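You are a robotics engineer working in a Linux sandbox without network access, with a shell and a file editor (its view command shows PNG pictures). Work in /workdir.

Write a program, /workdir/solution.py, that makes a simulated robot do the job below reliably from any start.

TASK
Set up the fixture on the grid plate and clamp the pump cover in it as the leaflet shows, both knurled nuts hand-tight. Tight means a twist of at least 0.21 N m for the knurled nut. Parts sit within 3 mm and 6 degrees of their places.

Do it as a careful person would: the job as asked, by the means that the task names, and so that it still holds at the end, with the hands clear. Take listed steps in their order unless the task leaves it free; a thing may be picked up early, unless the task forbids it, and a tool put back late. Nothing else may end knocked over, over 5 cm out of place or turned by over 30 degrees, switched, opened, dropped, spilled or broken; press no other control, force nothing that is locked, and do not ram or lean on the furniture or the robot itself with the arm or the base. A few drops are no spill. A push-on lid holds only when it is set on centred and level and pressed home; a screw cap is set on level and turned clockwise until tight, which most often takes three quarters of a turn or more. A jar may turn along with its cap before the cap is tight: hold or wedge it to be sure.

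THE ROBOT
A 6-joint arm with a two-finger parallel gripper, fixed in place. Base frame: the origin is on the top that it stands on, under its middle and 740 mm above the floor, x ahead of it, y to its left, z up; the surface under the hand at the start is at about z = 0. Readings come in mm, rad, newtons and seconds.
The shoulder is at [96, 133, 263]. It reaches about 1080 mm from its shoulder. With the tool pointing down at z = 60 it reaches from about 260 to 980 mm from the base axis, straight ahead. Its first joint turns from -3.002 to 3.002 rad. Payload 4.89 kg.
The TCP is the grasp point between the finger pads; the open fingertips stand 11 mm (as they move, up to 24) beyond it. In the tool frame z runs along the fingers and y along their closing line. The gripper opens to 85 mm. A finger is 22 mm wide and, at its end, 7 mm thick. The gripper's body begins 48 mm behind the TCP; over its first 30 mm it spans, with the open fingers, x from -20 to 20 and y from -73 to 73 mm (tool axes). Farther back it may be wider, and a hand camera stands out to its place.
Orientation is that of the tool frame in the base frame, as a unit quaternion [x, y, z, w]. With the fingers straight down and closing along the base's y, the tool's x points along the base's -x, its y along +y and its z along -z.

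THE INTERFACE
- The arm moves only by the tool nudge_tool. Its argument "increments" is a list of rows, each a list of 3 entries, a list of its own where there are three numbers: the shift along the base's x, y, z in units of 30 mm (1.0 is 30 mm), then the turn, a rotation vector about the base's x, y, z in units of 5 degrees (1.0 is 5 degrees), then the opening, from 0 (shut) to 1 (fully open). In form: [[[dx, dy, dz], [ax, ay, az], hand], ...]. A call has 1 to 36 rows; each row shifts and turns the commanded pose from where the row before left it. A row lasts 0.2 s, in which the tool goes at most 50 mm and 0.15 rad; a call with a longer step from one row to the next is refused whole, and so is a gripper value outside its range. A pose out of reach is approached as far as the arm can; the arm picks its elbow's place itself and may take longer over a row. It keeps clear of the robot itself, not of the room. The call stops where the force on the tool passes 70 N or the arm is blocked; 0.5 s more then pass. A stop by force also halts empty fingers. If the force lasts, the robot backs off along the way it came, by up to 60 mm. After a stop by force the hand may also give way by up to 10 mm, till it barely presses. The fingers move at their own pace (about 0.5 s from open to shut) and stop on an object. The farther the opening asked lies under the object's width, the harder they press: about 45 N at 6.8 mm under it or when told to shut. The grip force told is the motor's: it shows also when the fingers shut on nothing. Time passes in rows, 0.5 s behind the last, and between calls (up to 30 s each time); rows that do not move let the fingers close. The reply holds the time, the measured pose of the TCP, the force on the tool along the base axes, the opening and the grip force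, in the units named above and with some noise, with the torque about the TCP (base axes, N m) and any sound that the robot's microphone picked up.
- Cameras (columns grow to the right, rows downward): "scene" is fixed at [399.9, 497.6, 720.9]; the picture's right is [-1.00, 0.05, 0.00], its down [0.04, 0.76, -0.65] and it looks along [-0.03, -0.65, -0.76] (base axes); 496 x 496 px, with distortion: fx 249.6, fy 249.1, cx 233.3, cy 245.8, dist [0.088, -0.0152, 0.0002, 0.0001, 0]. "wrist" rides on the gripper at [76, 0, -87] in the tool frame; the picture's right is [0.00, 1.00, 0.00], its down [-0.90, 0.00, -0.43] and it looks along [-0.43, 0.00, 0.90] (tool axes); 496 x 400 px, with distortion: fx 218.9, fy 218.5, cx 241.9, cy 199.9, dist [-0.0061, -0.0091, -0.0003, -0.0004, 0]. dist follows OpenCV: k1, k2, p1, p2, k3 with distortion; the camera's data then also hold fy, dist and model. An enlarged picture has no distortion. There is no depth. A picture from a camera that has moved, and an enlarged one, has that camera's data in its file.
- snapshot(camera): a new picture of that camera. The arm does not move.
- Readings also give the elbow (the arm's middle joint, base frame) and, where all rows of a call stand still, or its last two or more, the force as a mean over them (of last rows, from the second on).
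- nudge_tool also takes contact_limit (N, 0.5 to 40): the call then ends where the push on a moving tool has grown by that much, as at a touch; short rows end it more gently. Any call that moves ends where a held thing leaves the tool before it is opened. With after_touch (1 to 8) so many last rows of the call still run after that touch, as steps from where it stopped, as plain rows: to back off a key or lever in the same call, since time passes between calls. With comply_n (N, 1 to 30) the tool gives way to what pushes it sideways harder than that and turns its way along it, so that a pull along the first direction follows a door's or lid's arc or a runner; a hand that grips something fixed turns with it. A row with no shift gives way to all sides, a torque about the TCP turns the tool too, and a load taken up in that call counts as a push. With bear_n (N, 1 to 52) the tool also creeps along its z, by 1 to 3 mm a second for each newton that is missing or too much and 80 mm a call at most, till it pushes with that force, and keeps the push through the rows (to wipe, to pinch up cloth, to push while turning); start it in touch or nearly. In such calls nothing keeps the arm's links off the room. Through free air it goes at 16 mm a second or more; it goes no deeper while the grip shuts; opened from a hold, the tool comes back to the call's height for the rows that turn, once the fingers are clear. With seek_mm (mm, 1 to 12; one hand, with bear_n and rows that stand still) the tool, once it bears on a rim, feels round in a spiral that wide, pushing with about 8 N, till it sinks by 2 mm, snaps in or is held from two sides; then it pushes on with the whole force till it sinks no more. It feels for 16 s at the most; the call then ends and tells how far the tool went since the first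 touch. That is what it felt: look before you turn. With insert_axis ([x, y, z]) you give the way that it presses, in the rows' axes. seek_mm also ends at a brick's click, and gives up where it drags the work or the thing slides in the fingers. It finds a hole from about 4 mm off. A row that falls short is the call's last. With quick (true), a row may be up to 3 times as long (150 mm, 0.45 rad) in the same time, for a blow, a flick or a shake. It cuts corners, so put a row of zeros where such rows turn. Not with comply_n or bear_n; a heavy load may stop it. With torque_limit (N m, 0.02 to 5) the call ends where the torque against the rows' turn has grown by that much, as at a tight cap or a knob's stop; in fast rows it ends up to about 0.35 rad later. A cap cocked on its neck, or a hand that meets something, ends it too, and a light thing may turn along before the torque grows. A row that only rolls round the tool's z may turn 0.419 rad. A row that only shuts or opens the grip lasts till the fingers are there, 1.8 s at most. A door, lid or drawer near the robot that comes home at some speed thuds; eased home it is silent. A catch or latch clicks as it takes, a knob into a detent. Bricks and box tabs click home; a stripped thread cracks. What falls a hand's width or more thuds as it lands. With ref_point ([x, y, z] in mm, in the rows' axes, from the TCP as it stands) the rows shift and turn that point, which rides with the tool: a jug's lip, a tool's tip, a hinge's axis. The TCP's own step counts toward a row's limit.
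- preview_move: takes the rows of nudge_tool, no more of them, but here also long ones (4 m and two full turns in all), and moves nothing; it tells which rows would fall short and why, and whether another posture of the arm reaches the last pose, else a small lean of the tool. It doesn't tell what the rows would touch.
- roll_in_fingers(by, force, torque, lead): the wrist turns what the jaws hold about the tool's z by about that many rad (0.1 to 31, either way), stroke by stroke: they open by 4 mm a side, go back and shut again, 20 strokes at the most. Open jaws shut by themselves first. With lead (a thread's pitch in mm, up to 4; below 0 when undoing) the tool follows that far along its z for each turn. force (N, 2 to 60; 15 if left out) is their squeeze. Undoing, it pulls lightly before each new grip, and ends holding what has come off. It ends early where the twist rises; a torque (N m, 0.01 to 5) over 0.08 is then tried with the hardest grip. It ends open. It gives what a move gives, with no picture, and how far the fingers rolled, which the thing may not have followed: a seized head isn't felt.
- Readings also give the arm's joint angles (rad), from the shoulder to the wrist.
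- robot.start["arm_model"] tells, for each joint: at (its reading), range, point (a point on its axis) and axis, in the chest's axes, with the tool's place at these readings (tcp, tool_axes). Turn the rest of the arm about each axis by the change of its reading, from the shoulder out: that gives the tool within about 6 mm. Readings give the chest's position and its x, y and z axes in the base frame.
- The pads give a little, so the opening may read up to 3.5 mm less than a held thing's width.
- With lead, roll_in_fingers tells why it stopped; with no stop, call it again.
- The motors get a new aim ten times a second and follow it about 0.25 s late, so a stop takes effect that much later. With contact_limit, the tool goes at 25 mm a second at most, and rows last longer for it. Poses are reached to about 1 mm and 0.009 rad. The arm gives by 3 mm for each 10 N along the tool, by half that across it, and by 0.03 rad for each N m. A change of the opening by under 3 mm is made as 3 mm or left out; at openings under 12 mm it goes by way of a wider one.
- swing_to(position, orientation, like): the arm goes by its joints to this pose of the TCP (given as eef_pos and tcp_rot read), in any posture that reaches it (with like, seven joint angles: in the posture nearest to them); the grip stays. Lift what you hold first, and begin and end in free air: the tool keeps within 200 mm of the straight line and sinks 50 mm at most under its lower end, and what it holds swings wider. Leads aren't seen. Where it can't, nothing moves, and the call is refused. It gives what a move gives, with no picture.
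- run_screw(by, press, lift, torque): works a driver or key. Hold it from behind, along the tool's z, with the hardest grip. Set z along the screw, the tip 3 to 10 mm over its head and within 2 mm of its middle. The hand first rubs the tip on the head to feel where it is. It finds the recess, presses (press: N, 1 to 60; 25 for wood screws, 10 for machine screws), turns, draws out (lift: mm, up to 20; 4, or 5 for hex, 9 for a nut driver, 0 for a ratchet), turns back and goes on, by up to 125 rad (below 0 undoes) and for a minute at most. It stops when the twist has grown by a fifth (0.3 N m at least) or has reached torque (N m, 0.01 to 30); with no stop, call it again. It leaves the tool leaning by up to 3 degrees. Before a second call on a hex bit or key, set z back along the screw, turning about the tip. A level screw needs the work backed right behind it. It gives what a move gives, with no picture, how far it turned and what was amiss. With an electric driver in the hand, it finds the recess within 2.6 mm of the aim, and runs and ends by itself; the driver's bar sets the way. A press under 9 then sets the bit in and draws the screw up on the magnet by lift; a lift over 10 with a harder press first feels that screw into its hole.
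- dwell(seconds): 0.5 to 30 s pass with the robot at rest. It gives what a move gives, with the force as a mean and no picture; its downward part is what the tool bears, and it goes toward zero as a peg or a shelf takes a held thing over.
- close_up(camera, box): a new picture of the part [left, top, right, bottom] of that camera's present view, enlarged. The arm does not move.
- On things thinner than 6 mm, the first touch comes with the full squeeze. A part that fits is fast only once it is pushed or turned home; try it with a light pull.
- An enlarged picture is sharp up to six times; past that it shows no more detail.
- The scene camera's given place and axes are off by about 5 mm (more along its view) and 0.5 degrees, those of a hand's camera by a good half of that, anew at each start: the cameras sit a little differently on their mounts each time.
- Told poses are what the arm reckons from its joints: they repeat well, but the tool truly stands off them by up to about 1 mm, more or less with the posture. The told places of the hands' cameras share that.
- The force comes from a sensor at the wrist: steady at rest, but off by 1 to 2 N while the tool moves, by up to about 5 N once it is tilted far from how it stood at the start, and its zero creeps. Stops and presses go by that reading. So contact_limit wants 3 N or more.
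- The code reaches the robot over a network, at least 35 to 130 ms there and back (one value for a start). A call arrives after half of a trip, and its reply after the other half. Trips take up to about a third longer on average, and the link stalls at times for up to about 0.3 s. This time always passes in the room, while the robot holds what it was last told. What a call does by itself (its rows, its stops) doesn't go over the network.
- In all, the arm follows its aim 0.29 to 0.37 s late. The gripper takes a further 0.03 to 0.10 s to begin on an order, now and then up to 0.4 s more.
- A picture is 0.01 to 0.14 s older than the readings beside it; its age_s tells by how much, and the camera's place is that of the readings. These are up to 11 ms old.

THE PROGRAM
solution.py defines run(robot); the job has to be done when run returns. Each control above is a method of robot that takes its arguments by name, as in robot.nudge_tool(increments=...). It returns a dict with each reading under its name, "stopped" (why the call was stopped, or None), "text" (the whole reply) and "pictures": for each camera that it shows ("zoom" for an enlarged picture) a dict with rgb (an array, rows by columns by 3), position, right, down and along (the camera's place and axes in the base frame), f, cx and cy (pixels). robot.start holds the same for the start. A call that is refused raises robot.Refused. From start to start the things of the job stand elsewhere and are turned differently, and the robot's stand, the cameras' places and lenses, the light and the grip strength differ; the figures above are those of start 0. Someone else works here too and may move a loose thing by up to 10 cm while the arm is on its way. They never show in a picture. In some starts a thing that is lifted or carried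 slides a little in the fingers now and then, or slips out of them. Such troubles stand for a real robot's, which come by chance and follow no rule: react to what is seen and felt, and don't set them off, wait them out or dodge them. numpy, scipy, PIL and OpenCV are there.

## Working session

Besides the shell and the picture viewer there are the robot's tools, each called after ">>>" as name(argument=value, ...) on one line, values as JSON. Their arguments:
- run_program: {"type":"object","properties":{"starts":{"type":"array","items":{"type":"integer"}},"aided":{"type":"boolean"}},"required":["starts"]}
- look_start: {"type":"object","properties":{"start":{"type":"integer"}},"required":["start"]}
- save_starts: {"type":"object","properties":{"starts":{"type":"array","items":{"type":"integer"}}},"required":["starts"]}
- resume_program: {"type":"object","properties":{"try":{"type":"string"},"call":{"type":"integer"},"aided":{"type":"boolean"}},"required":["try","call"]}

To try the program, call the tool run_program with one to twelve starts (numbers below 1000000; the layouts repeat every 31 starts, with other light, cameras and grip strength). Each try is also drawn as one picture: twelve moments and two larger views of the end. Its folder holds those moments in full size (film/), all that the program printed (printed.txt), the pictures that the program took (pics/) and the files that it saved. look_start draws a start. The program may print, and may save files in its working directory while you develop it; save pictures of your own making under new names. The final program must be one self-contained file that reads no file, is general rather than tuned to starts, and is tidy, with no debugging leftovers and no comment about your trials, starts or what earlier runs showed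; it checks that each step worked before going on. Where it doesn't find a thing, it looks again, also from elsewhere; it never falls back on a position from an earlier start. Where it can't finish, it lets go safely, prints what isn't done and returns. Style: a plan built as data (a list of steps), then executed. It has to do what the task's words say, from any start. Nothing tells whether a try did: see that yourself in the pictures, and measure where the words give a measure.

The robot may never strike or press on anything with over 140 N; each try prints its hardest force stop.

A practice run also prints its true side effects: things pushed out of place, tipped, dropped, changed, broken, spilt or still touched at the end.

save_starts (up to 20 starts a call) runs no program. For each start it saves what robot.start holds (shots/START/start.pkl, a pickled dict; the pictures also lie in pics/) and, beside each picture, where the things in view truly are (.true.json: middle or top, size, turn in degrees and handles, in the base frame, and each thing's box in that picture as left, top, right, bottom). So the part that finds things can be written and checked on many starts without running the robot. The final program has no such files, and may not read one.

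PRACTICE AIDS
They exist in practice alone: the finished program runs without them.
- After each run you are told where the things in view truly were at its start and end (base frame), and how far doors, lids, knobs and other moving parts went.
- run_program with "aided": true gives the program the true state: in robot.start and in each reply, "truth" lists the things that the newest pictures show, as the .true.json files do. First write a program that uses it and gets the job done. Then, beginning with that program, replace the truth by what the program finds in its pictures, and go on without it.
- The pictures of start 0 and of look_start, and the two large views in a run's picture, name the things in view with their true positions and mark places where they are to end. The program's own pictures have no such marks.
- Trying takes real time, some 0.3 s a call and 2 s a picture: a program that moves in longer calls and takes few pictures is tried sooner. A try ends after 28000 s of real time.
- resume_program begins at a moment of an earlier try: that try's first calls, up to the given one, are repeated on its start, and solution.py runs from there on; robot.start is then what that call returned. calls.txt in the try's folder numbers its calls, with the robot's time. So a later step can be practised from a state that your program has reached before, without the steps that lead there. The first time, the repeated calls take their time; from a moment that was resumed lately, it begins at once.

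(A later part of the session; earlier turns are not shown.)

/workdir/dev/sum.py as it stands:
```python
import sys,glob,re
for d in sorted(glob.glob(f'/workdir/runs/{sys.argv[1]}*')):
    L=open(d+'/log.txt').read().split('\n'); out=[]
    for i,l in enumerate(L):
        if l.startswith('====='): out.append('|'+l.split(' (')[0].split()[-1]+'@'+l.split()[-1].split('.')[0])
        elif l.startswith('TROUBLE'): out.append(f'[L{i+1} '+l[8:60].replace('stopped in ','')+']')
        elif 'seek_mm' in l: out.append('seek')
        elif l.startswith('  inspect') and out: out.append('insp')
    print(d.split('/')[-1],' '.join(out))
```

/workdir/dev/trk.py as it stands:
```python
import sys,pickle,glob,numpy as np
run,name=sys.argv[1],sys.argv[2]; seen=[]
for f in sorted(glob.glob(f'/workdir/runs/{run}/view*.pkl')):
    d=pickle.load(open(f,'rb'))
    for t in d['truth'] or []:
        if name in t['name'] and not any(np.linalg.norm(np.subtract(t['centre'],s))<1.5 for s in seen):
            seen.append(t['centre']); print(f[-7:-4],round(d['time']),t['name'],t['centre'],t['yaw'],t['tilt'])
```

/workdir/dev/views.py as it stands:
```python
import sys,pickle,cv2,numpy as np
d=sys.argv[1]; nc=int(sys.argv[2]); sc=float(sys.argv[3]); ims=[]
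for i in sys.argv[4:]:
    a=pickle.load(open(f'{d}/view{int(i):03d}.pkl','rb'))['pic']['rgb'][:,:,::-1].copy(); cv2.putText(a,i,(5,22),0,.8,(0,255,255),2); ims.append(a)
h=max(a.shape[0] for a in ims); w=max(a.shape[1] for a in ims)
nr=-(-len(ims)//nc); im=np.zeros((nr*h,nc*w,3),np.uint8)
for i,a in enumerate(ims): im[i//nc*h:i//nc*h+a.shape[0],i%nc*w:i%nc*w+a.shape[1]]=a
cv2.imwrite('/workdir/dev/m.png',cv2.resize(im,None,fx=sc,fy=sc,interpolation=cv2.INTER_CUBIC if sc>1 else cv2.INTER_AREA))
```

>>> run_program(starts=[2,3,4,5,6,7], aided=true)

```text
start 2: the program ran to its end; ended at 987 s after 523 calls; force stops 1, the hardest at 79 N; side effects: none; picture: runs/015_start2/film.png
truly, at the start (base frame, mm): rest pad middle [782.0, -282.0, 14.0], turned 7.0 degrees; rest pad middle [688.0, -433.0, 14.0], turned 131.0 degrees; locating pin middle [1001.0, -308.0, 20.0], turned 135.0 degrees; locating pin middle [883.0, -453.0, 20.0], turned -163.0 degrees; heel post middle [557.0, -353.0, 26.0], turned 123.0 degrees; heel post middle [671.0, -543.0, 26.0], turned 145.0 degrees; datum ball middle [678.0, -488.0, 25.0], turned 110.0 degrees; pump cover middle [252.0, -67.0, 17.0], turned 130.0 degrees; clamp strap middle [741.0, -52.0, 6.0], turned -87.0 degrees; thick washer middle [788.0, -180.0, 17.0], turned 135.0 degrees; clamp strap middle [568.0, 47.0, 6.0], turned 42.0 degrees; knurled nut middle [413.0, -131.0, 9.0], turned -147.0 degrees; knurled nut middle [519.0, -274.0, 9.0], turned 79.0 degrees; leaflet middle [389.0, -412.0, 133.0], turned 136.0 degrees
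truly, at the end (base frame, mm): rest pad middle [601.0, -120.0, 22.0], turned 140.0 degrees; locating pin middle [658.0, -176.0, 28.0], turned 124.0 degrees; locating pin middle [545.0, -176.0, 28.0], turned 169.0 degrees; heel post middle [686.0, -262.0, 34.0], turned -171.0 degrees; heel post middle [516.0, -92.0, 34.0], turned -161.0 degrees; datum ball middle [544.0, -64.0, 33.0], turned -152.0 degrees; pump cover middle [601.0, -176.0, 53.0], turned 135.0 degrees; clamp strap middle [661.0, -237.0, 56.0], turned -45.0 degrees; clamp strap middle [539.0, -116.0, 56.0], turned 135.0 degrees; thick washer middle [657.0, -233.0, 65.0], turned 131.0 degrees; knurled nut middle [544.0, -120.0, 77.0], turned -109.0 degrees; knurled nut middle [658.0, -233.0, 77.0], turned 97.0 degrees; leaflet middle [389.0, -412.0, 133.0], turned 136.0 degrees
heel post: it is not seen in its seat
heel post: stopped in row 3: the force on the tool passed its limit at 79 N (the readings are from after the stop); the commanded pose is now the measured one
knurled nut: stopped in row 1: the held thing left the tool; the commanded pose is now the measured one
knurled nut: it has slid askew in the fingers
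The fixture is set up and the cover is clamped.

start 3: the program ran to its end; ended at 2789 s after 1041 calls; force stops 0; side effects: none; picture: runs/015_start3/film.png
truly, at the start (base frame, mm): rest pad middle [754.0, -247.0, 14.0], turned -153.0 degrees; rest pad middle [464.0, -203.0, 14.0], turned 124.0 degrees; locating pin middle [546.0, -255.0, 20.0], turned 87.0 degrees; locating pin middle [822.0, -420.0, 20.0], turned -103.0 degrees; heel post middle [813.0, -34.0, 26.0], turned -31.0 degrees; heel post middle [483.0, -304.0, 26.0], turned 126.0 degrees; datum ball middle [790.0, -222.0, 25.0], turned -52.0 degrees; pump cover middle [310.0, -7.0, 17.0], turned 127.0 degrees; clamp strap middle [420.0, 158.0, 6.0], turned -130.0 degrees; thick washer middle [753.0, -145.0, 17.0], turned 135.0 degrees; clamp strap middle [529.0, 130.0, 6.0], turned -135.0 degrees; thick washer middle [718.0, -110.0, 17.0], turned 135.0 degrees; knurled nut middle [590.0, -27.0, 9.0], turned 43.0 degrees; knurled nut middle [650.0, 64.0, 9.0], turned -41.0 degrees
truly, at the end (base frame, mm): rest pad middle [565.0, -85.0, 22.0], turned -145.0 degrees; rest pad middle [565.0, -198.0, 22.0], turned 134.0 degrees; locating pin middle [509.0, -141.0, 28.0], turned 99.0 degrees; locating pin middle [622.0, -142.0, 28.0], turned -84.0 degrees; heel post middle [480.0, -57.0, 34.0], turned -99.0 degrees; heel post middle [650.0, -226.0, 34.0], turned 167.0 degrees; datum ball middle [790.0, -222.0, 25.0], turned -52.0 degrees; pump cover middle [565.0, -141.0, 53.0], turned 134.0 degrees; clamp strap middle [505.0, -81.0, 56.0], turned 135.0 degrees; thick washer middle [510.0, -85.0, 65.0], turned 125.0 degrees; clamp strap middle [626.0, -202.0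, 56.0], turned -45.0 degrees; knurled nut middle [622.0, -198.0, 77.0], turned 34.0 degrees; knurled nut middle [498.0, -105.0, 31.0], turned -13.0 degrees; leaflet middle [360.0, -376.0, 133.0], turned 139.0 degrees
knurled nut: it did not run down tight
knurled nut: there is no way to take hold of it
knurled nut: there is no way to take hold of it
knurled nut: there is no way to take hold of it
knurled nut: there is no way to take hold of it
knurled nut: there is no way to take hold of it
knurled nut: there is no way to take hold of it
knurled nut: there is no way to take hold of it
knurled nut: there is no way to take hold of it
knurled nut: there is no way to take hold of it
knurled nut: there is no way to take hold of it
knurled nut: there is no way to take hold of it
knurled nut: there is no way to take hold of it
knurled nut: there is no way to take hold of it
knurled nut: there is no way to take hold of it
knurled nut: there is no way to take hold of it
knurled nut: there is no way to take hold of it
knurled nut: there is no way to take hold of it
knurled nut: there is no way to take hold of it
knurled nut: there is no way to take hold of it
knurled nut: there is no way to take hold of it
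knurled nut: there is no way to take hold of it
knurled nut: there is no way to take hold of it
knurled nut: there is no way to take hold of it
knurled nut: there is no way to take hold of it
knurled nut: there is no way to take hold of it
knurled nut: there is no way to take hold of it
knurled nut: there is no way to take hold of it
knurled nut: there is no way to take hold of it
knurled nut: there is no way to take hold of it
knurled nut: there is no way to take hold of it
knurled nut: there is no way to take hold of it
knurled nut: there is no way to take hold of it
Not done: screw the knurled nut at (80, 0)
Not done: fit the datum ball at (120, -40)

start 4: the program ran to its end; ended at 857 s after 433 calls; force stops 0; side effects: none; picture: runs/015_start4/film.png
truly, at the start (base frame, mm): rest pad middle [577.0, -218.0, 14.0], turned 76.0 degrees; rest pad middle [849.0, -173.0, 14.0], turned -56.0 degrees; locating pin middle [631.0, -320.0, 20.0], turned 73.0 degrees; locating pin middle [958.0, -142.0, 20.0], turned -101.0 degrees; heel post middle [957.0, -332.0, 26.0], turned -111.0 degrees; heel post middle [565.0, -442.0, 26.0], turned -78.0 degrees; datum ball middle [875.0, -135.0, 25.0], turned -59.0 degrees; pump cover middle [303.0, 105.0, 17.0], turned -124.0 degrees; clamp strap middle [538.0, 149.0, 6.0], turned -21.0 degrees; thick washer middle [790.0, -110.0, 17.0], turned 129.0 degrees; clamp strap middle [670.0, -13.0, 6.0], turned 159.0 degrees; thick washer middle [753.0, -74.0, 17.0], turned 135.0 degrees; knurled nut middle [724.0, 61.0, 9.0], turned -157.0 degrees; knurled nut middle [499.0, -183.0, 9.0], turned 81.0 degrees; leaflet middle [334.0, -245.0, 133.0], turned 134.0 degrees
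truly, at the end (base frame, mm): rest pad middle [601.0, -49.0, 22.0], turned -59.0 degrees; locating pin middle [544.0, -106.0, 28.0], turned 79.0 degrees; locating pin middle [657.0, -106.0, 28.0], turned -101.0 degrees; heel post middle [516.0, -21.0, 34.0], turned -133.0 degrees; heel post middle [686.0, -191.0, 34.0], turned -56.0 degrees; datum ball middle [544.0, 7.0, 33.0], turned 19.0 degrees; pump cover middle [601.0, -107.0, 53.0], turned 135.0 degrees; clamp strap middle [540.0, -46.0, 56.0], turned 135.0 degrees; clamp strap middle [661.0, -167.0, 56.0], turned -45.0 degrees; thick washer middle [657.0, -163.0, 65.0], turned 126.0 degrees; knurled nut middle [658.0, -163.0, 77.0], turned 180.0 degrees; knurled nut middle [544.0, -50.0, 77.0], turned 108.0 degrees; leaflet middle [334.0, -245.0, 133.0], turned 134.0 degrees
knurled nut: it has slid askew in the fingers
The fixture is set up and the cover is clamped.

start 5: the program ran to its end; ended at 3092 s after 2141 calls; force stops 2, the hardest at 100 N; side effects: none; picture: runs/015_start5/film.png
truly, at the start (base frame, mm): rest pad middle [533.0, -221.0, 14.0], turned 22.0 degrees; rest pad middle [806.0, -15.0, 14.0], turned 6.0 degrees; locating pin middle [667.0, 92.0, 20.0], turned 13.0 degrees; locating pin middle [657.0, -298.0, 20.0], turned 139.0 degrees; heel post middle [821.0, -200.0, 26.0], turned 173.0 degrees; heel post middle [789.0, -243.0, 26.0], turned 34.0 degrees; pump cover middle [343.0, 84.0, 17.0], turned 43.0 degrees; clamp strap middle [448.0, 110.0, 6.0], turned 134.0 degrees; thick washer middle [788.0, -110.0, 17.0], turned 135.0 degrees; clamp strap middle [524.0, 162.0, 6.0], turned -4.0 degrees; thick washer middle [752.0, -73.0, 17.0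], turned 127.0 degrees; knurled nut middle [710.0, 149.0, 9.0], turned -57.0 degrees; knurled nut middle [867.0, -62.0, 9.0], turned -139.0 degrees
truly, at the end (base frame, mm): rest pad middle [451.0, 412.0, 10.0], turned -150.0 degrees; pump cover middle [604.0, -109.0, 61.0], turned -45.0 degrees; clamp strap middle [448.0, 110.0, 6.0], turned 134.0 degrees; clamp strap middle [524.0, 162.0, 6.0], turned -4.0 degrees
pump cover: stopped in row 1: the force on the tool passed its limit at 100 N (the readings are from after the stop); the commanded pose is now the measured one
rest pad: it has left its seat
rest pad: it has left its seat
locating pin: it has left its seat
locating pin: it has left its seat
Not done: fit the rest pad at (-40, 40)
Not done: fit the rest pad at (40, -40)
Not done: fit the locating pin at (40, 40)
Not done: fit the locating pin at (-40, -40)
Not done: fit the pump cover at (0, 0)
Not done: fit the heel post at (-120, 0)
Not done: fit the heel post at (120, 0)
Not done: fit the clamp strap at (-86, 0)
Not done: fit the clamp strap at (86, 0)
Not done: fit the thick washer at (-80, 0)
Not done: fit the thick washer at (80, 0)
Not done: screw the knurled nut at (-80, 0)
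Not done: screw the knurled nut at (80, 0)
Not done: fit the datum ball at (120, -40)

start 6: the program ran to its end; ended at 1644 s after 1139 calls; force stops 0; side effects: none; picture: runs/015_start6/film.png
truly, at the start (base frame, mm): rest pad middle [606.0, 63.0, 14.0], turned -82.0 degrees; rest pad middle [712.0, -360.0, 14.0], turned -60.0 degrees; locating pin middle [596.0, -292.0, 20.0], turned 125.0 degrees; locating pin middle [678.0, -295.0, 20.0], turned -34.0 degrees; heel post middle [645.0, -14.0, 26.0], turned 62.0 degrees; heel post middle [866.0, -124.0, 26.0], turned -155.0 degrees; datum ball middle [757.0, 64.0, 25.0], turned 49.0 degrees; pump cover middle [341.0, 49.0, 17.0], turned 51.0 degrees; clamp strap middle [590.0, 141.0, 6.0], turned -149.0 degrees; clamp strap middle [415.0, -80.0, 6.0], turned 81.0 degrees; knurled nut middle [873.0, -48.0, 9.0], turned -115.0 degrees; knurled nut middle [667.0, 114.0, 9.0], turned 15.0 degrees
truly, at the end (base frame, mm): rest pad middle [601.0, -49.0, 22.0], turned -91.0 degrees; rest pad middle [601.0, -163.0, 22.0], turned -58.0 degrees; locating pin middle [544.0, -106.0, 28.0], turned 142.0 degrees; locating pin middle [658.0, -106.0, 28.0], turned -14.0 degrees; heel post middle [686.0, -191.0, 34.0], turned 0.0 degrees; heel post middle [516.0, -21.0, 34.0], turned 178.0 degrees; datum ball middle [757.0, 64.0, 25.0], turned 49.0 degrees; pump cover middle [601.0, -105.0, 53.0], turned -45.0 degrees; clamp strap middle [540.0, -45.0, 56.0], turned 135.0 degrees; thick washer middle [544.0, -49.0, 65.0], turned 128.0 degrees; clamp strap middle [661.0, -166.0, 56.0], turned -45.0 degrees; knurled nut middle [658.0, -163.0, 77.0], turned -47.0 degrees; knurled nut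 middle [667.0, 114.0, 9.0], turned 15.0 degrees; leaflet middle [381.0, -292.0, 133.0], turned 131.0 degrees
knurled nut: it did not run down tight
thick washer: it has left its seat
thick washer: there is no way to take hold of it
thick washer: there is no way to take hold of it
thick washer: there is no way to take hold of it
thick washer: there is no way to take hold of it
thick washer: there is no way to take hold of it
thick washer: there is no way to take hold of it
thick washer: there is no way to take hold of it
thick washer: there is no way to take hold of it
thick washer: stopped in row 3: the held thing left the tool; the commanded pose is now the measured one
thick washer: there is no way to take hold of it
thick washer: stopped in row 3: the held thing left the tool; the commanded pose is now the measured one
thick washer: there is no way to take hold of it
thick washer: there is no way to take hold of it
thick washer: there is no way to take hold of it
thick washer: stopped in row 3: the held thing left the tool; the commanded pose is now the measured one
thick washer: the fingers did not close on it
thick washer: there is no way to take hold of it
thick washer: stopped in row 3: the held thing left the tool; the commanded pose is now the measured one
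thick washer: the fingers did not close on it
thick washer: there is no way to take hold of it
thick washer: stopped in row 3: the held thing left the tool; the commanded pose is now the measured one
thick washer: stopped in row 3: the held thing left the tool; the commanded pose is now the measured one
thick washer: there is no way to take hold of it
thick washer: stopped in row 3: the held thing left the tool; the commanded pose is now the measured one
thick washer: there is no way to take hold of it
thick washer: there is no way to take hold of it
thick washer: stopped in row 3: the held thing left the tool; the commanded pose is now the measured one
thick washer: there is no way to take hold of it
thick washer: stopped in row 3: the held thing left the tool; the commanded pose is now the measured one
thick washer: stopped in row 3: the held thing left the tool; the commanded pose is now the measured one
thick washer: there is no way to take hold of it
thick washer: stopped in row 3: the held thing left the tool; the commanded pose is now the measured one
thick washer: there is no way to take hold of it
Not done: fit the thick washer at (-80, 0)
Not done: screw the knurled nut at (-80, 0)
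Not done: screw the knurled nut at (80, 0)
Not done: fit the datum ball at (120, -40)

start 7: the program ran to its end; ended at 3168 s after 1923 calls; force stops 3, the hardest at 204 N; side effects: none; picture: runs/015_start7/film.png
truly, at the start (base frame, mm): rest pad middle [840.0, -254.0, 14.0], turned 22.0 degrees; rest pad middle [875.0, -125.0, 14.0], turned 64.0 degrees; locating pin middle [759.0, -450.0, 20.0], turned 97.0 degrees; locating pin middle [645.0, -299.0, 20.0], turned 43.0 degrees; heel post middle [701.0, -358.0, 26.0], turned 164.0 degrees; heel post middle [688.0, -12.0, 26.0], turned 154.0 degrees; datum ball middle [918.0, -468.0, 25.0], turned 66.0 degrees; pump cover middle [390.0, 59.0, 17.0], turned 62.0 degrees; clamp strap middle [625.0, 81.0, 6.0], turned -49.0 degrees; clamp strap middle [502.0, 178.0, 6.0], turned 85.0 degrees; knurled nut middle [855.0, 48.0, 9.0], turned -57.0 degrees; knurled nut middle [848.0, -182.0, 9.0], turned 52.0 degrees; leaflet middle [393.0, -316.0, 133.0], turned 146.0 degrees
truly, at the end (base frame, mm): rest pad middle [636.0, -198.0, 22.0], turned 46.0 degrees; locating pin middle [593.0, -147.0, 43.0], turned 67.0 degrees; heel post middle [701.0, -358.0, 26.0], turned 164.0 degrees; heel post middle [688.0, -12.0, 26.0], turned 154.0 degrees; datum ball middle [918.0, -468.0, 25.0], turned 66.0 degrees; pump cover middle [648.0, -132.0, 65.0], turned 146.0 degrees; clamp strap middle [625.0, 81.0, 6.0], turned -49.0 degrees; thick washer middle [824.0, -145.0, 17.0], turned 135.0 degrees; clamp strap middle [502.0, 178.0, 6.0], turned 85.0 degrees; thick washer middle [788.0, -110.0, 17.0], turned 135.0 degrees; knurled nut middle [855.0, 48.0, 9.0], turned -57.0 degrees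; knurled nut middle [848.0, -182.0, 9.0], turned 52.0 degrees; leaflet middle [393.0, -316.0, 133.0], turned 146.0 degrees
pump cover: stopped in row 2: the force on the tool passed its limit at 85 N (the readings are from after the stop); the commanded pose is now the measured one
rest pad: it has left its seat
locating pin: it has left its seat
locating pin: it has left its seat
rest pad: it was not found
rest pad: there is no way to take hold of it
rest pad: there is no way to take hold of it
rest pad: there is no way to take hold of it
rest pad: there is no way to take hold of it
rest pad: there is no way to take hold of it
rest pad: there is no way to take hold of it
rest pad: there is no way to take hold of it
rest pad: there is no way to take hold of it
rest pad: there is no way to take hold of it
rest pad: there is no way to take hold of it
rest pad: there is no way to take hold of it
rest pad: there is no way to take hold of it
Not done: fit the rest pad at (40, -40)
Not done: fit the locating pin at (40, 40)
Not done: fit the locating pin at (-40, -40)
Not done: fit the pump cover at (0, 0)
Not done: fit the heel post at (-120, 0)
Not done: fit the heel post at (120, 0)
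Not done: fit the clamp strap at (-86, 0)
Not done: fit the clamp strap at (86, 0)
Not done: fit the thick washer at (-80, 0)
Not done: fit the thick washer at (80, 0)
Not done: screw the knurled nut at (-80, 0)
Not done: screw the knurled nut at (80, 0)
Not done: fit the datum ball at (120, -40)
```

```bash
cd /workdir; python3 dev/sum.py 015
```

```text
015_start2 |pad@99 |pad@120 |pin@144 |pin@170 |cover@193 |post@224 |post@248 seek [L245 it is not seen in its seat] |post@290 insp seek seek [L294 row 3: the force on the tool passed its l] |post@375 |strap@396 |strap@418 |strap@424 insp |washer@463 |washer@484 |nut@505 seek |nut@709 [L491 row 1: the held thing left the tool; the ] |nut@728 insp [L526 it has slid askew in the fingers] |nut@772 |ball@954
015_start3 |pad@93 |pad@114 |pin@137 seek |pin@167 |cover@196 |post@225 |post@248 |strap@277 |strap@303 |washer@328 |washer@350 |nut@373 |nut@563 [L389 it did not run down tight] |nut@614 insp [L409 there is no way to take hold of it] |nut@679 insp [L428 there is no way to take hold of it] |nut@746 insp [L447 there is no way to take hold of it] |nut@815 insp [L466 there is no way to take hold of it] |nut@884 insp [L485 there is no way to take hold of it] |nut@953 insp [L504 there is no way to take hold of it] |nut@1023 insp [L523 there is no way to take hold of it] |nut@1091 insp [L542 there is no way to take hold of it] |nut@1158 insp [L561 there is no way to take hold of it] |nut@1227 insp [L580 there is no way to take hold of it] |nut@1296 insp [L599 there is no way to take hold of it] |nut@1364 insp [L618 there is no way to take hold of it] |nut@1433 insp [L637 there is no way to take hold of it] |nut@1502 insp [L656 there is no way to take hold of it] |nut@1571 insp [L675 there is no way to take hold of it] |nut@1637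 insp [L694 there is no way to take hold of it] |nut@1704 insp [L713 there is no way to take hold of it] |nut@1770 insp [L732 there is no way to take hold of it] |nut@1835 insp [L751 there is no way to take hold of it] |nut@1903 insp [L770 there is no way to take hold of it] |nut@1970 insp [L789 there is no way to take hold of it] |nut@2037 insp [L808 there is no way to take hold of it] |nut@2104 insp [L827 there is no way to take hold of it] |nut@2173 insp [L846 there is no way to take hold of it] |nut@2241 insp [L865 there is no way to take hold of it] |nut@2310 insp [L884 there is no way to take hold of it] |nut@2379 insp [L903 there is no way to take hold of it] |nut@2448 insp [L922 there is no way to take hold of it] |nut@2517 insp [L941 there is no way to take hold of it] |nut@2583 insp [L960 there is no way to take hold of it] |nut@2651 insp [L979 there is no way to take hold of it] |nut@2720 insp [L998 there is no way to take hold of it]
015_start4 |pad@104 |pad@128 |pin@152 |pin@179 |cover@203 |post@236 |post@259 |strap@289 seek |strap@318 |washer@347 |washer@368 |nut@391 [L379 it has slid askew in the fingers] |nut@425 |nut@613 |nut@636 |ball@822
015_start5 |pad@98 |pad@119 |pin@141 |pin@165 |cover@188 [L193 row 1: the force on the tool passed its l] |pad@229 insp insp insp insp insp insp insp insp insp insp insp insp insp insp insp insp insp insp |pad@557 insp insp insp insp insp insp insp insp |pad@806 insp insp insp insp |pad@990 insp insp insp insp insp |pad@1180 insp insp insp insp insp insp |pad@1383 insp insp insp insp |pad@1574 insp insp insp insp insp insp insp insp |pad@1782 insp insp insp insp insp insp insp insp insp |pad@2000 insp insp insp insp insp insp insp insp insp |pad@2218 insp insp insp |pad@2382 insp insp insp insp |pad@2559 insp insp insp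 insp |pad@2732 insp insp insp insp insp |pad@2922 insp insp insp
015_start6 |pad@100 |pad@126 |pin@146 |pin@169 |cover@192 |post@220 |post@248 |strap@273 |strap@301 |washer@325 |washer@347 |nut@368 [L367 it did not run down tight] |washer@573 insp insp [L399 there is no way to take hold of it] |washer@646 insp [L418 there is no way to take hold of it] |washer@671 insp [L438 there is no way to take hold of it] |washer@696 insp [L458 there is no way to take hold of it] |washer@722 insp [L478 there is no way to take hold of it] |washer@748 insp [L498 there is no way to take hold of it] |washer@775 insp [L518 there is no way to take hold of it] |washer@802 insp [L538 there is no way to take hold of it] |washer@829 insp [L568 row 3: the held thing left the tool; the ] |washer@867 insp [L588 there is no way to take hold of it] |washer@894 insp [L618 row 3: the held thing left the tool; the ] |washer@932 insp [L638 there is no way to take hold of it] |washer@959 insp [L658 there is no way to take hold of it] |washer@986 insp [L678 there is no way to take hold of it] |washer@1013 insp [L710 row 3: the held thing left the tool; the ] |washer@1053 insp [L739 the fingers did not close on it] |washer@1091 insp [L760 there is no way to take hold of it] |washer@1118 insp [L788 row 3: the held thing left the tool; the ] |washer@1155 insp [L817 the fingers did not close on it] |washer@1193 insp [L838 there is no way to take hold of it] |washer@1218 insp [L866 row 3: the held thing left the tool; the ] |washer@1255 insp [L895 row 3: the held thing left the tool; the ] |washer@1293 insp [L915 there is no way to take hold of it] |washer@1321 insp [L944 row 3: the held thing left the tool; the ] |washer@1359 insp [L964 there is no way to take hold of it] |washer@1385 insp [L983 there is no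 way to take hold of it] |washer@1411 insp [L1011 row 3: the held thing left the tool; the ] |washer@1448 insp [L1031 there is no way to take hold of it] |washer@1474 insp [L1060 row 3: the held thing left the tool; the ] |washer@1512 insp [L1090 row 3: the held thing left the tool; the ] |washer@1550 insp [L1110 there is no way to take hold of it] |washer@1577 insp [L1139 row 3: the held thing left the tool; the ] |washer@1615 insp [L1159 there is no way to take hold of it]
015_start7 |pad@108 |pad@134 |pin@157 seek |pin@187 |cover@216 [L201 row 2: the force on the tool passed its l] |pad@256 insp insp insp insp insp insp insp insp insp insp insp insp insp insp insp [L316 it was not found] |pad@569 insp insp insp insp insp [L367 there is no way to take hold of it] |pad@777 insp insp insp insp insp insp insp [L426 there is no way to take hold of it] |pad@1003 insp insp insp insp [L473 there is no way to take hold of it] |pad@1203 insp insp insp insp insp insp [L528 there is no way to take hold of it] |pad@1419 insp insp insp insp insp [L579 there is no way to take hold of it] |pad@1626 insp insp [L617 there is no way to take hold of it] |pad@1810 insp insp insp insp [L663 there is no way to take hold of it] |pad@2009 insp insp insp insp insp insp insp insp [L726 there is no way to take hold of it] |pad@2240 insp insp insp insp insp insp insp insp [L789 there is no way to take hold of it] |pad@2469 insp insp insp insp insp insp insp insp insp [L856 there is no way to take hold of it] |pad@2705 insp insp insp insp insp insp [L911 there is no way to take hold of it] |pad@2922 insp insp insp insp insp insp insp insp insp insp [L982 there is no way to take hold of it]
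```

```bash
cd /workdir; sed -n 172,200p runs/015_start5/log.txt | cut -c1-210; echo; sed -n 181,210p runs/015_start7/log.txt | cut -c1-210
```

```text
      >  193.9 [345.8, 81.2, 104.6] [0.0, 0.9, -0.3] 56.2  
      >  195.0 [346.7, 82.5, 71.8] [-0.1, 0.7, 1.0] 56.2  
locate pump cover 43 0.86 [0.75, -0.38, -0.44]
    truth [343.0, 84.0, 17.0] 43.0 0 err [0.21, -0.15, -0.78] tilt 0.14
      >  196.2 [346.2, 81.5, 70.9] [0.0, 0.9, 0.2] 56.2  
      > {'contact_limit': 6} 198.3 [344.5, 82.5, 39.2] [0.0, 0.6, 0.4] 56.2  
      >  200.4 [344.1, 82.9, 38.6] [-0.4, 1.1, 0.0] 40.0  ['mean force: [-0.2, 0.73, 2.33]']
locate pump cover 44 0.83 [-0.08, 0.27, 0.18]
    truth [342.0, 84.0, 17.0] 40.0 0 err [1.09, 0.12, -0.6] tilt 0.26
      >  202.3 [343.8, 82.6, 56.8] [0.2, 1.1, -4.7] 40.0  
      >  206.4 [601.4, -105.9, 132.4] [0.3, 1.1, -4.8] 40.0  
      >  207.5 [599.8, -106.5, 97.0] [0.9, 0.6, -4.4] 40.0  
in hand 45 0.86 was 0.83 [-0.6, -0.04, 5.92] [-0.44, 0.2, -0.06]
    truth [601.0, -104.0, 70.0] -45.0 0 err [-0.28, -0.14, -1.08] tilt 0.28
      >  209.9 [600.8, -106.1, 95.3] [0.1, 0.8, -4.5] 40.0  
      >  210.8 [600.3, -107.0, 95.8] [-0.1, 1.2, -4.7] 40.0  
      >  211.7 [600.8, -106.1, 96.1] [0.1, 0.8, -4.8] 40.0  
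      > {'contact_limit': 8} 214.2 [600.2, -106.8, 80.2] [0.5, -1.2, -2.4] 40.0  
depth [-0.23, -0.34, -0.46] end 0
      >  215.4 [599.8, -106.6, 82.6] [0.3, -1.6, 1.3] 50.0 stopped in row 1: the force on the tool passed its limit at 70 N (the readings are from after the stop) ['mean force: [-0.23, 0.21, 5.86]', 'stops so f
      >  216.1 [601.0, -107.8, 83.7] [-0.4, 0.8, 1.0] 50.0 stopped in row 1: the force on the tool passed its limit at 100 N (the readings are from after the stop) ['stops so far: 2, the hardest at 100 N']
TROUBLE stopped in row 1: the force on the tool passed its limit at 100 N (the readings are from after the stop); the commanded pose is now the measured one
      >  217.8 [600.5, -108.2, 132.8] [0.6, 0.4, -0.5] 50.7  ['stops so far: 2, the hardest at 100 N']
      >  221.6 [630.7, -113.0, 197.6] [0.2, 0.7, -0.5] 84.7  ['stops so far: 2, the hardest at 100 N']
locate rest pad 46 0.0 [0.0, 0.0, 0.0]
    truth [601.0, -163.0, 22.0] -101.0 0 err [0.41, 0.74, -0.3] tilt 0.05
locate rest pad 46 0.27 [-0.54, 4.14, 0.0]
    truth [601.0, -163.0, 22.0] -101.0 0 err [0.06, 117.88, -0.31] tilt 0.06
locate locating pin 46 0.3 [2.53, -2.51, 0.01]

      >  223.3 [389.2, 61.7, 69.3] [0.0, 0.0, -0.1] 56.4  
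locate pump cover 45 0.93 [0.75, -1.59, -0.32]
    truth [390.0, 59.0, 17.0] 62.0 0 err [-0.12, 0.34, -1.26] tilt 0.17
      >  224.6 [390.1, 58.5, 69.5] [0.6, -0.2, 0.3] 56.4  
      > {'contact_limit': 6} 226.8 [389.9, 58.9, 37.5] [-0.1, -0.1, 0.1] 56.4  
      >  228.2 [390.0, 59.0, 37.2] [-0.8, 0.8, 8.4] 40.0  ['mean force: [0.11, -0.32, 1.45]']
locate pump cover 46 0.88 [0.26, 0.77, 0.36]
    truth [390.0, 60.0, 17.0] 56.0 0 err [0.13, 0.13, -0.91] tilt 0.17
      >  230.2 [389.7, 59.2, 49.3] [-0.4, 0.0, -5.5] 40.0  
      >  234.4 [636.0, -139.3, 130.7] [-0.5, 0.2, -4.6] 40.0  
      >  235.5 [636.3, -139.9, 94.9] [-0.1, 0.2, -5.0] 40.0  
in hand 47 0.85 was 0.89 [0.0, 0.0, 0.0] [-0.0, 0.0, -0.0]
    truth [636.0, -141.0, 76.0] 135.0 0 err [1.08, 1.21, -1.71] tilt 0.2
      >  236.7 [636.7, -140.0, 89.0] [0.8, -0.6, -4.7] 40.0  
      >  237.7 [635.3, -139.8, 86.9] [0.7, -0.2, -4.7] 40.0  
      >  238.6 [636.7, -139.4, 88.1] [0.1, -0.2, -4.6] 40.0  
      > {'contact_limit': 8} 241.2 [636.1, -140.1, 72.6] [3.5, -1.4, -1.8] 40.0  
depth [0.09, -0.41, -0.25] end 0
      >  242.4 [635.3, -140.2, 73.7] [-34.2, -2.1, -2.6] 51.2 stopped in row 1: the force on the tool passed its limit at 204 N (the readings are from after the stop) ['mean force: [-14.39, 5.87, 24.95]', 'stop
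      >  243.8 [636.8, -140.3, 82.8] [2.2, -0.9, 5.1] 51.2 stopped in row 2: the force on the tool passed its limit at 85 N (the readings are from after the stop) ['heard: thud', 'stops so far: 2, the hardest a
TROUBLE stopped in row 2: the force on the tool passed its limit at 85 N (the readings are from after the stop); the commanded pose is now the measured one
      >  245.3 [635.7, -140.9, 80.9] [2.4, -1.0, 4.9] 60.0 stopped in row 1: the force on the tool passed its limit at 167 N (the readings are from after the stop) ['mean force: [-0.51, 0.71, 6.69]', 'stops so 
      >  247.1 [635.4, -140.9, 132.5] [0.9, -0.2, -1.5] 59.2  ['stops so far: 3, the hardest at 204 N']
      >  248.4 [666.2, -147.8, 197.0] [0.5, -0.1, -0.6] 85.2  ['stops so far: 3, the hardest at 204 N']
locate rest pad 48 0.48 [-0.1, 0.44, -0.0]
    truth [636.0, -198.0, 22.0] 46.0 0 err [1.09, 1.53, -0.99] tilt 0.11
locate rest pad 48 0.0 [0.0, 0.0, 0.0]
    truth [636.0, -85.0, 22.0] 11.0 0 err [1.17, 1.31, -0.98] tilt 0.09
locate locating pin 48 0.0 [0.0, 0.0, 0.0]
    truth [593.0, -147.0, 43.0] 67.0 11 err [-13.46, 7.08, -15.97] tilt 0.05
```

```bash
cd /workdir; for r in 014_start0 014_start1 015_start2 015_start3 015_start4 015_start6; do echo $r; awk '/===== pump cover/{p=1} /===== heel/{p=0} p' runs/$r/log.txt | grep -v "^grasp\|=====" | tail -9 | grep -v "^locate" | cut -c1-150 | tail -6; done; for r in 015_start5 015_start7; do python3 dev/trk.py $r "pump" | head -8;  python3 dev/trk.py $r "pin" | head -9;  done
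```

```text
014_start0
      >  256.8 [562.0, -74.7, 90.6] [0.1, 0.2, -3.9] 40.3  
      > {'contact_limit': 8} 259.3 [562.8, -74.5, 75.8] [-1.5, 1.0, 2.4] 40.1  
depth [0.58, 0.18, 0.19] end 0
      >  260.9 [562.7, -74.5, 75.8] [0.0, 0.1, 0.9] 49.7  ['mean force: [0.04, 0.18, 0.36]']
      >  262.4 [565.4, -69.8, 107.5] [0.1, 0.3, 0.2] 49.7  
    truth [565.0, -70.0, 53.0] -45.0 0 err [-0.55, -0.35, -0.61] tilt 0.18
014_start1
      >  1762.2 [347.8, -397.4, 90.7] [-1.1, 0.5, -4.2] 40.3  
      > {'contact_limit': 8} 1764.7 [348.9, -396.9, 76.0] [-1.5, 0.7, 2.8] 40.3  
depth [0.53, -0.43, 0.07] end 0
      >  1766.6 [348.8, -396.8, 76.0] [-0.7, 0.4, 0.6] 50.2  ['mean force: [-0.96, 0.37, 0.07]']
      >  1768.1 [354.1, -404.1, 109.4] [-0.8, 0.6, 0.0] 50.5  
    truth [351.0, -400.0, 53.0] 90.0 0 err [-0.66, -0.96, -0.58] tilt 0.29
015_start2
      >  218.7 [600.8, -176.9, 93.6] [-0.3, -0.4, -4.2] 40.0  
      > {'contact_limit': 8} 221.2 [600.4, -177.1, 78.4] [-1.9, -0.1, 0.6] 40.0  
depth [-0.1, 0.08, 0.07] end 0
      >  223.1 [600.4, -177.0, 78.4] [-0.6, -0.2, 0.6] 49.7  ['mean force: [-0.24, -0.12, 0.11]']
      >  224.7 [616.8, -180.4, 110.3] [-0.4, -0.2, 0.3] 49.7  
    truth [600.0, -177.0, 53.0] 135.0 0 err [0.26, 0.09, -0.9] tilt 0.3
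015_start3
      >  219.2 [561.5, -140.5, 91.0] [0.4, -0.6, -4.5] 40.3  
      > {'contact_limit': 8} 221.9 [562.0, -140.6, 75.6] [0.7, -1.2, -0.6] 40.3  
depth [0.23, 0.25, -0.5] end 0
      >  223.9 [562.0, -140.6, 75.6] [0.4, -0.4, 0.3] 50.0  ['mean force: [0.64, -0.4, -0.5]']
      >  225.5 [570.7, -142.6, 109.2] [0.1, -0.7, -0.7] 50.0  
    truth [565.0, -141.0, 53.0] 134.0 0 err [0.81, -1.19, -0.77] tilt 0.15
015_start4
      >  231.2 [598.8, -100.9, 89.2] [0.6, -0.5, -4.1] 40.3  
      > {'contact_limit': 8} 233.5 [599.8, -101.8, 74.7] [-0.1, 0.4, -3.5] 40.3  
depth [0.48, -0.26, 0.75] end 0.54
      >  234.7 [599.8, -101.9, 74.7] [-0.2, -0.8, 1.1] 50.0  ['mean force: [-0.12, -0.43, -0.17]']
      >  236.2 [600.7, -107.8, 109.3] [-0.6, 0.1, 0.5] 50.0  
    truth [601.0, -107.0, 53.0] 135.0 0 err [-2.02, -1.81, -0.9] tilt 0.25
015_start6
      >  213.8 [599.4, -106.3, 89.6] [-0.1, 0.6, -4.6] 40.0  
      > {'contact_limit': 8} 216.3 [600.0, -107.2, 74.5] [-0.9, 0.9, 1.1] 40.0  
depth [0.39, -0.59, -0.26] end 0
      >  218.4 [599.9, -107.3, 74.5] [0.0, 0.2, 0.4] 49.7  ['mean force: [0.02, 0.24, -0.44]']
      >  220.8 [598.8, -109.6, 105.0] [0.4, 0.3, -0.2] 49.7  
    truth [601.0, -105.0, 53.0] -45.0 0 err [-0.38, -0.1, -0.49] tilt 0.13
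000 4 pump cover [343.0, 84.0, 17.0] 43.0 0
045 208 pump cover [601.0, -104.0, 70.0] -45.0 0
046 222 pump cover [604.0, -109.0, 61.0] -45.0 8
000 4 locating pin [667.0, 92.0, 20.0] 13.0 0
000 4 locating pin [657.0, -298.0, 20.0] 139.0 0
037 157 locating pin [543.0, -104.0, 52.0] 149.0 0
038 165 locating pin [544.0, -106.0, 28.0] 148.0 0
041 180 locating pin [658.0, -104.0, 52.0] 1.0 0
042 189 locating pin [658.0, -106.0, 28.0] 1.0 0
046 222 locating pin [678.0, -98.0, 32.0] -61.0 90
000 4 pump cover [390.0, 59.0, 17.0] 62.0 0
047 236 pump cover [636.0, -141.0, 76.0] 135.0 0
048 248 pump cover [648.0, -132.0, 65.0] 146.0 11
000 4 locating pin [759.0, -450.0, 20.0] 97.0 0
000 4 locating pin [645.0, -299.0, 20.0] 43.0 0
039 175 locating pin [581.0, -139.0, 52.0] 59.0 0
040 188 locating pin [580.0, -141.0, 28.0] 58.0 0
043 207 locating pin [692.0, -142.0, 52.0] 136.0 0
044 216 locating pin [693.0, -142.0, 28.0] 136.0 0
048 248 locating pin [593.0, -147.0, 43.0] 67.0 11
```

```bash
cd /workdir; python3 dev/views.py runs/015_start5 3 0.8 44 45 46; cp dev/m.png /tmp/a.png; python3 dev/views.py runs/015_start7 3 0.8 46 47 48; python3 -c "
import cv2,numpy as np
cv2.imwrite('/workdir/dev/m.png',np.vstack([cv2.imread('/tmp/a.png'),cv2.imread('/workdir/dev/m.png')]))"
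```

```text
(no output)
```

View /workdir/dev/m.png

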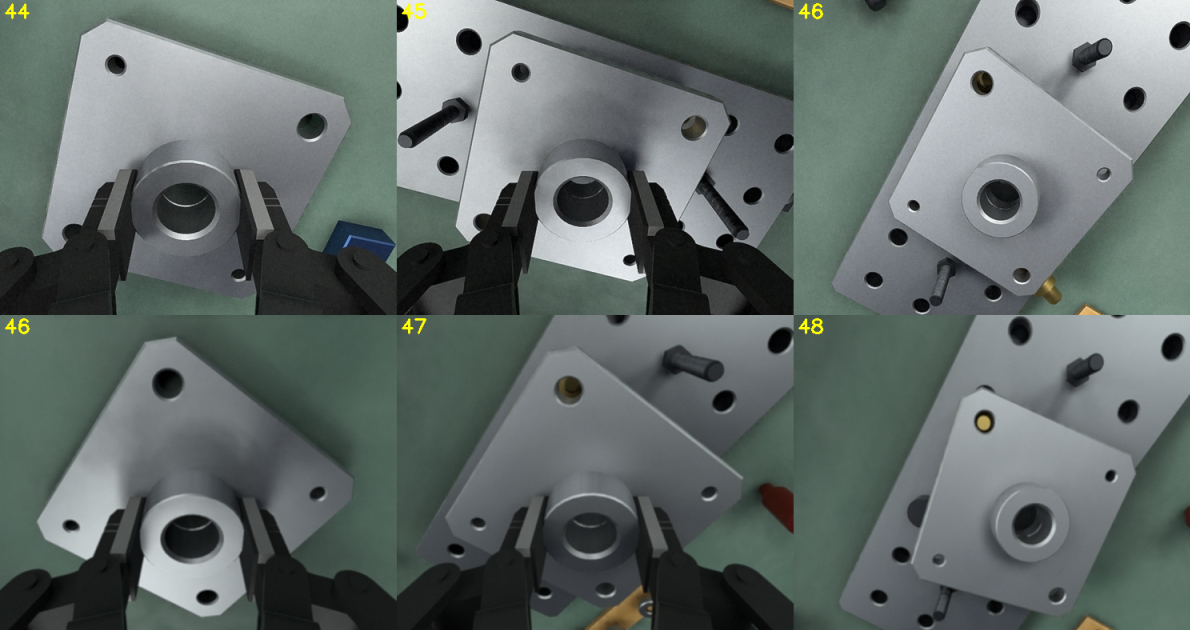

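```bash
cd /workdir; grep -n " 241\.\| 242\.\| 238\." runs/015_start7/calls.txt; grep -n " 214\.\| 215\.\| 211\." runs/015_start5/calls.txt; cat > solution.py <<'E'
import numpy as np
def run(robot):
    def n(rows, **k):
        s = robot.nudge_tool(increments=rows, **k)
        print(k, s['time'], s['eef_pos'], s['contact_force'], s['ft_torque'], s['opening'], s['stopped'], s.get('mean force'), s.get('heard'))
        return s
    def tr():
        print([(t['name'][-5:], t['centre'], t['tilt']) for t in robot.snapshot(camera='wrist')['truth'] if t['name'][-3:] in ('pad', 'pin', 'ver')])
    Z = [0, 0, 0]
    n([[Z, Z, 0]] * 3); tr()
    n([[[0, 0, -1 / 30], Z, 0]] * 6, contact_limit=12); tr()
    n([[Z, Z, 0]] * 3)
    n([[Z, Z, 50 / 85]]); tr()
    n([[[0, 0, 1], Z, 50 / 85]] * 3); tr()
E
```

```text
190:190 238.6 s nudge_tool
191:191 241.2 s nudge_tool
192:192 242.4 s nudge_tool
184:184 211.7 s nudge_tool
185:185 214.2 s nudge_tool
186:186 215.4 s nudge_tool
```

>>> resume_program(try="015_start7", call=191, aided=true)

```text
start 7: the program ran to its end; ended at 250 s after 9 calls; force stops 1, the hardest at 85 N; side effects: none; picture: runs/016_start7/film.png
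truly, at the start (base frame, mm): rest pad middle [840.0, -254.0, 14.0], turned 22.0 degrees; rest pad middle [875.0, -125.0, 14.0], turned 64.0 degrees; locating pin middle [759.0, -450.0, 20.0], turned 97.0 degrees; locating pin middle [645.0, -299.0, 20.0], turned 43.0 degrees; heel post middle [701.0, -358.0, 26.0], turned 164.0 degrees; heel post middle [688.0, -12.0, 26.0], turned 154.0 degrees; datum ball middle [918.0, -468.0, 25.0], turned 66.0 degrees; pump cover middle [390.0, 59.0, 17.0], turned 62.0 degrees; clamp strap middle [625.0, 81.0, 6.0], turned -49.0 degrees; clamp strap middle [502.0, 178.0, 6.0], turned 85.0 degrees; knurled nut middle [855.0, 48.0, 9.0], turned -57.0 degrees; knurled nut middle [848.0, -182.0, 9.0], turned 52.0 degrees; leaflet middle [393.0, -316.0, 133.0], turned 146.0 degrees
truly, at the end (base frame, mm): rest pad middle [636.0, -85.0, 22.0], turned 56.0 degrees; locating pin middle [580.0, -142.0, 28.0], turned 101.0 degrees; heel post middle [701.0, -358.0, 26.0], turned 164.0 degrees; heel post middle [688.0, -12.0, 26.0], turned 154.0 degrees; pump cover middle [632.0, -146.0, 68.0], turned 135.0 degrees; clamp strap middle [625.0, 81.0, 6.0], turned -49.0 degrees; thick washer middle [824.0, -145.0, 17.0], turned 135.0 degrees; clamp strap middle [502.0, 178.0, 6.0], turned 85.0 degrees; thick washer middle [788.0, -110.0, 17.0], turned 135.0 degrees; knurled nut middle [855.0, 48.0, 9.0], turned -57.0 degrees; knurled nut middle [848.0, -182.0, 9.0], turned 52.0 degrees; leaflet middle [393.0, -316.0, 133.0], turned 146.0 degrees
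{} 242.6 [636.1, -140.0, 72.9] [3.3, -1.4, -1.9] [0.03, -0.07, 0.09] 40.0 None [3.3, -1.37, -1.82] None
[('t pad', [636.0, -198.0, 22.0], 0), ('t pad', [636.0, -85.0, 22.0], 0), ('g pin', [692.0, -141.0, 28.0], 2), ('g pin', [579.0, -141.0, 28.0], 2), ('cover', [635.0, -141.0, 54.0], 1)]
{'contact_limit': 12} 244.8 [636.6, -140.1, 72.0] [1.9, -2.3, -3.0] [-0.01, -0.05, 0.06] 40.0 stopped in row 6: the force on the tool changed by as much as was asked; the commanded pose now lies on the row's line, as far along as the tool got None None
[('t pad', [636.0, -198.0, 22.0], 0), ('t pad', [636.0, -85.0, 22.0], 0), ('g pin', [693.0, -141.0, 28.0], 1), ('g pin', [579.0, -141.0, 28.0], 0), ('cover', [636.0, -141.0, 53.0], 0)]
{} 246.3 [636.3, -140.1, 72.4] [2.3, -2.3, -2.9] [-0.05, -0.01, 0.06] 40.0 None [2.42, -2.09, -2.85] None
{} 247.2 [637.5, -139.8, 78.9] [10.2, 13.5, 9.9] [-1.74, 0.44, 0.09] 50.4 stopped in row 1: the force on the tool passed its limit at 85 N (the readings are from after the stop); the commanded pose is now the measured one [1.65, -3.47, 6.31] thud
[('t pad', [636.0, -198.0, 23.0], 1), ('t pad', [636.0, -85.0, 22.0], 0), ('g pin', [697.0, -145.0, 36.0], 21), ('g pin', [580.0, -142.0, 29.0], 0), ('cover', [635.0, -146.0, 69.0], 4)]
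{} 249.5 [638.9, -142.5, 174.4] [0.2, 0.0, -0.9] [-0.01, 0.01, 0.0] 48.8 None None None
[('t pad', [636.0, -198.0, 22.0], 0), ('t pad', [636.0, -85.0, 22.0], 0), ('g pin', [697.0, -145.0, 36.0], 22), ('g pin', [580.0, -142.0, 28.0], 0), ('cover', [632.0, -146.0, 68.0], 5)]
```

```bash
cd /workdir; cat > dev/exp_head.py <<'E'
import numpy as np
Z = [0, 0, 0]
def run(robot):
    def n(rows, **k):
        s = robot.nudge_tool(increments=rows, **k)
        print(k or '', s['time'], s['eef_pos'], s['contact_force'], s['ft_torque'], s['opening'], s['finger_force'], (s['stopped'] or '')[:70], s.get('heard') or '')
        return s
    def tr():
        print('   ', *[(t['name'][-3:], [round(c) for c in t['centre']], t['tilt']) for t in robot.snapshot(camera='wrist')['truth'] if t['name'][-3:] in ('pad', 'pin', 'ver') and t['centre'][2] > 21])
E
cat dev/exp_head.py - > solution.py <<'E'
    for o in (30, 34, 37, 40, 43, 46, 50):
        s = n([[Z, Z, o / 85]] * 3)
        if o >= 40: tr()
        if s['stopped']: break
E
```

```text
(no output)
```

>>> resume_program(try="015_start7", call=191, aided=true)

```text
start 7: the program ran to its end; ended at 247 s after 5 calls; force stops 1, the hardest at 160 N; side effects: none; picture: runs/017_start7/film.png
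truly, at the start (base frame, mm): rest pad middle [840.0, -254.0, 14.0], turned 22.0 degrees; rest pad middle [875.0, -125.0, 14.0], turned 64.0 degrees; locating pin middle [759.0, -450.0, 20.0], turned 97.0 degrees; locating pin middle [645.0, -299.0, 20.0], turned 43.0 degrees; heel post middle [701.0, -358.0, 26.0], turned 164.0 degrees; heel post middle [688.0, -12.0, 26.0], turned 154.0 degrees; datum ball middle [918.0, -468.0, 25.0], turned 66.0 degrees; pump cover middle [390.0, 59.0, 17.0], turned 62.0 degrees; clamp strap middle [625.0, 81.0, 6.0], turned -49.0 degrees; clamp strap middle [502.0, 178.0, 6.0], turned 85.0 degrees; knurled nut middle [855.0, 48.0, 9.0], turned -57.0 degrees; knurled nut middle [848.0, -182.0, 9.0], turned 52.0 degrees; leaflet middle [393.0, -316.0, 133.0], turned 146.0 degrees
truly, at the end (base frame, mm): rest pad middle [636.0, -85.0, 22.0], turned 82.0 degrees; locating pin middle [864.0, -226.0, 16.0], turned -129.0 degrees; locating pin middle [413.0, -105.0, 14.0], turned -160.0 degrees; heel post middle [701.0, -358.0, 26.0], turned 164.0 degrees; heel post middle [688.0, -12.0, 26.0], turned 154.0 degrees; pump cover middle [635.0, -149.0, 53.0], turned 157.0 degrees; clamp strap middle [625.0, 81.0, 6.0], turned -49.0 degrees; thick washer middle [824.0, -145.0, 17.0], turned 135.0 degrees; clamp strap middle [502.0, 178.0, 6.0], turned 85.0 degrees; thick washer middle [788.0, -110.0, 17.0], turned 135.0 degrees; knurled nut middle [855.0, 48.0, 9.0], turned -57.0 degrees; knurled nut middle [848.0, -182.0, 9.0], turned 52.0 degrees; leaflet middle [393.0, -316.0, 133.0], turned 146.0 degrees
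 243.0 [636.3, -140.0, 72.7] [1.1, -0.4, -3.7] [0.02, -0.11, 0.05] 40.0 38.1  
 244.3 [636.4, -140.0, 73.1] [0.3, -0.5, -4.8] [0.04, -0.06, 0.02] 40.0 25.5  
 245.7 [636.5, -140.1, 72.7] [0.6, -0.5, -4.5] [0.0, 0.01, 0.03] 40.0 21.4  
 246.7 [643.8, -146.2, 87.6] [2.6, -0.1, 2.9] [-0.19, 0.22, 0.0] 46.8 5.4 stopped in row 2: the force on the tool passed its limit at 160 N (the 
    ('pad', [636, -85, 22], 0) ('pin', [430, -114, 29], 17) ('ver', [635, -149, 53], 1)
```

```bash
cd /workdir; cat dev/exp_head.py - > solution.py <<'E'
    for k in range(6):
        s = n([[[0, 0, -1 / 30], Z, 0], [Z, Z, 0]])
        if s['contact_force'][2] > 5: break
    tr()
    n([[Z, Z, 50 / 85]]); tr()
    n([[[0, 0, 1], Z, 50 / 85]] * 3); tr()
E
```

```text
(no output)
```

>>> resume_program(try="015_start7", call=191, aided=true)

```text
start 7: the program ran to its end; ended at 250 s after 9 calls; force stops 0; side effects: none; picture: runs/018_start7/film.png
truly, at the start (base frame, mm): rest pad middle [840.0, -254.0, 14.0], turned 22.0 degrees; rest pad middle [875.0, -125.0, 14.0], turned 64.0 degrees; locating pin middle [759.0, -450.0, 20.0], turned 97.0 degrees; locating pin middle [645.0, -299.0, 20.0], turned 43.0 degrees; heel post middle [701.0, -358.0, 26.0], turned 164.0 degrees; heel post middle [688.0, -12.0, 26.0], turned 154.0 degrees; datum ball middle [918.0, -468.0, 25.0], turned 66.0 degrees; pump cover middle [390.0, 59.0, 17.0], turned 62.0 degrees; clamp strap middle [625.0, 81.0, 6.0], turned -49.0 degrees; clamp strap middle [502.0, 178.0, 6.0], turned 85.0 degrees; knurled nut middle [855.0, 48.0, 9.0], turned -57.0 degrees; knurled nut middle [848.0, -182.0, 9.0], turned 52.0 degrees; leaflet middle [393.0, -316.0, 133.0], turned 146.0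 degrees
truly, at the end (base frame, mm): locating pin middle [693.0, -141.0, 28.0], turned 139.0 degrees; locating pin middle [579.0, -141.0, 28.0], turned 56.0 degrees; heel post middle [701.0, -358.0, 26.0], turned 164.0 degrees; heel post middle [688.0, -12.0, 26.0], turned 154.0 degrees; pump cover middle [636.0, -141.0, 53.0], turned 135.0 degrees; clamp strap middle [625.0, 81.0, 6.0], turned -49.0 degrees; thick washer middle [824.0, -145.0, 17.0], turned 135.0 degrees; clamp strap middle [502.0, 178.0, 6.0], turned 85.0 degrees; thick washer middle [788.0, -110.0, 17.0], turned 135.0 degrees; knurled nut middle [855.0, 48.0, 9.0], turned -57.0 degrees; knurled nut middle [848.0, -182.0, 9.0], turned 52.0 degrees; leaflet middle [393.0, -316.0, 133.0], turned 146.0 degrees
 242.4 [636.3, -140.0, 72.7] [1.9, -2.5, 0.5] [0.11, 0.04, 0.17] 40.0 38.5  
 243.5 [636.4, -140.3, 72.4] [3.7, -1.5, 2.6] [0.25, 0.02, 0.16] 40.0 38.1  
 244.7 [636.4, -140.4, 72.4] [3.7, -1.5, 2.7] [0.2, 0.0, 0.17] 40.0 38.2  
 245.9 [636.6, -140.4, 72.0] [0.2, -2.1, 5.8] [0.22, 0.07, 0.18] 40.0 38.6  
    ('pad', [636, -85, 22], 0) ('pin', [693, -141, 28], 0) ('pin', [579, -141, 28], 0) ('ver', [636, -141, 53], 0)
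 248.1 [636.6, -140.3, 72.0] [0.4, -0.1, 0.0] [0.01, 0.04, 0.01] 50.8 0.1  
    ('pad', [636, -85, 22], 0) ('pin', [693, -141, 28], 0) ('pin', [579, -141, 28], 0) ('ver', [636, -141, 53], 0)
 249.8 [635.1, -139.3, 157.6] [0.6, -0.3, -0.4] [0.04, 0.07, -0.01] 50.8 0.0  
    ('pad', [636, -85, 22], 0) ('pin', [693, -141, 28], 0) ('pin', [579, -141, 28], 0) ('ver', [636, -141, 53], 0)
```

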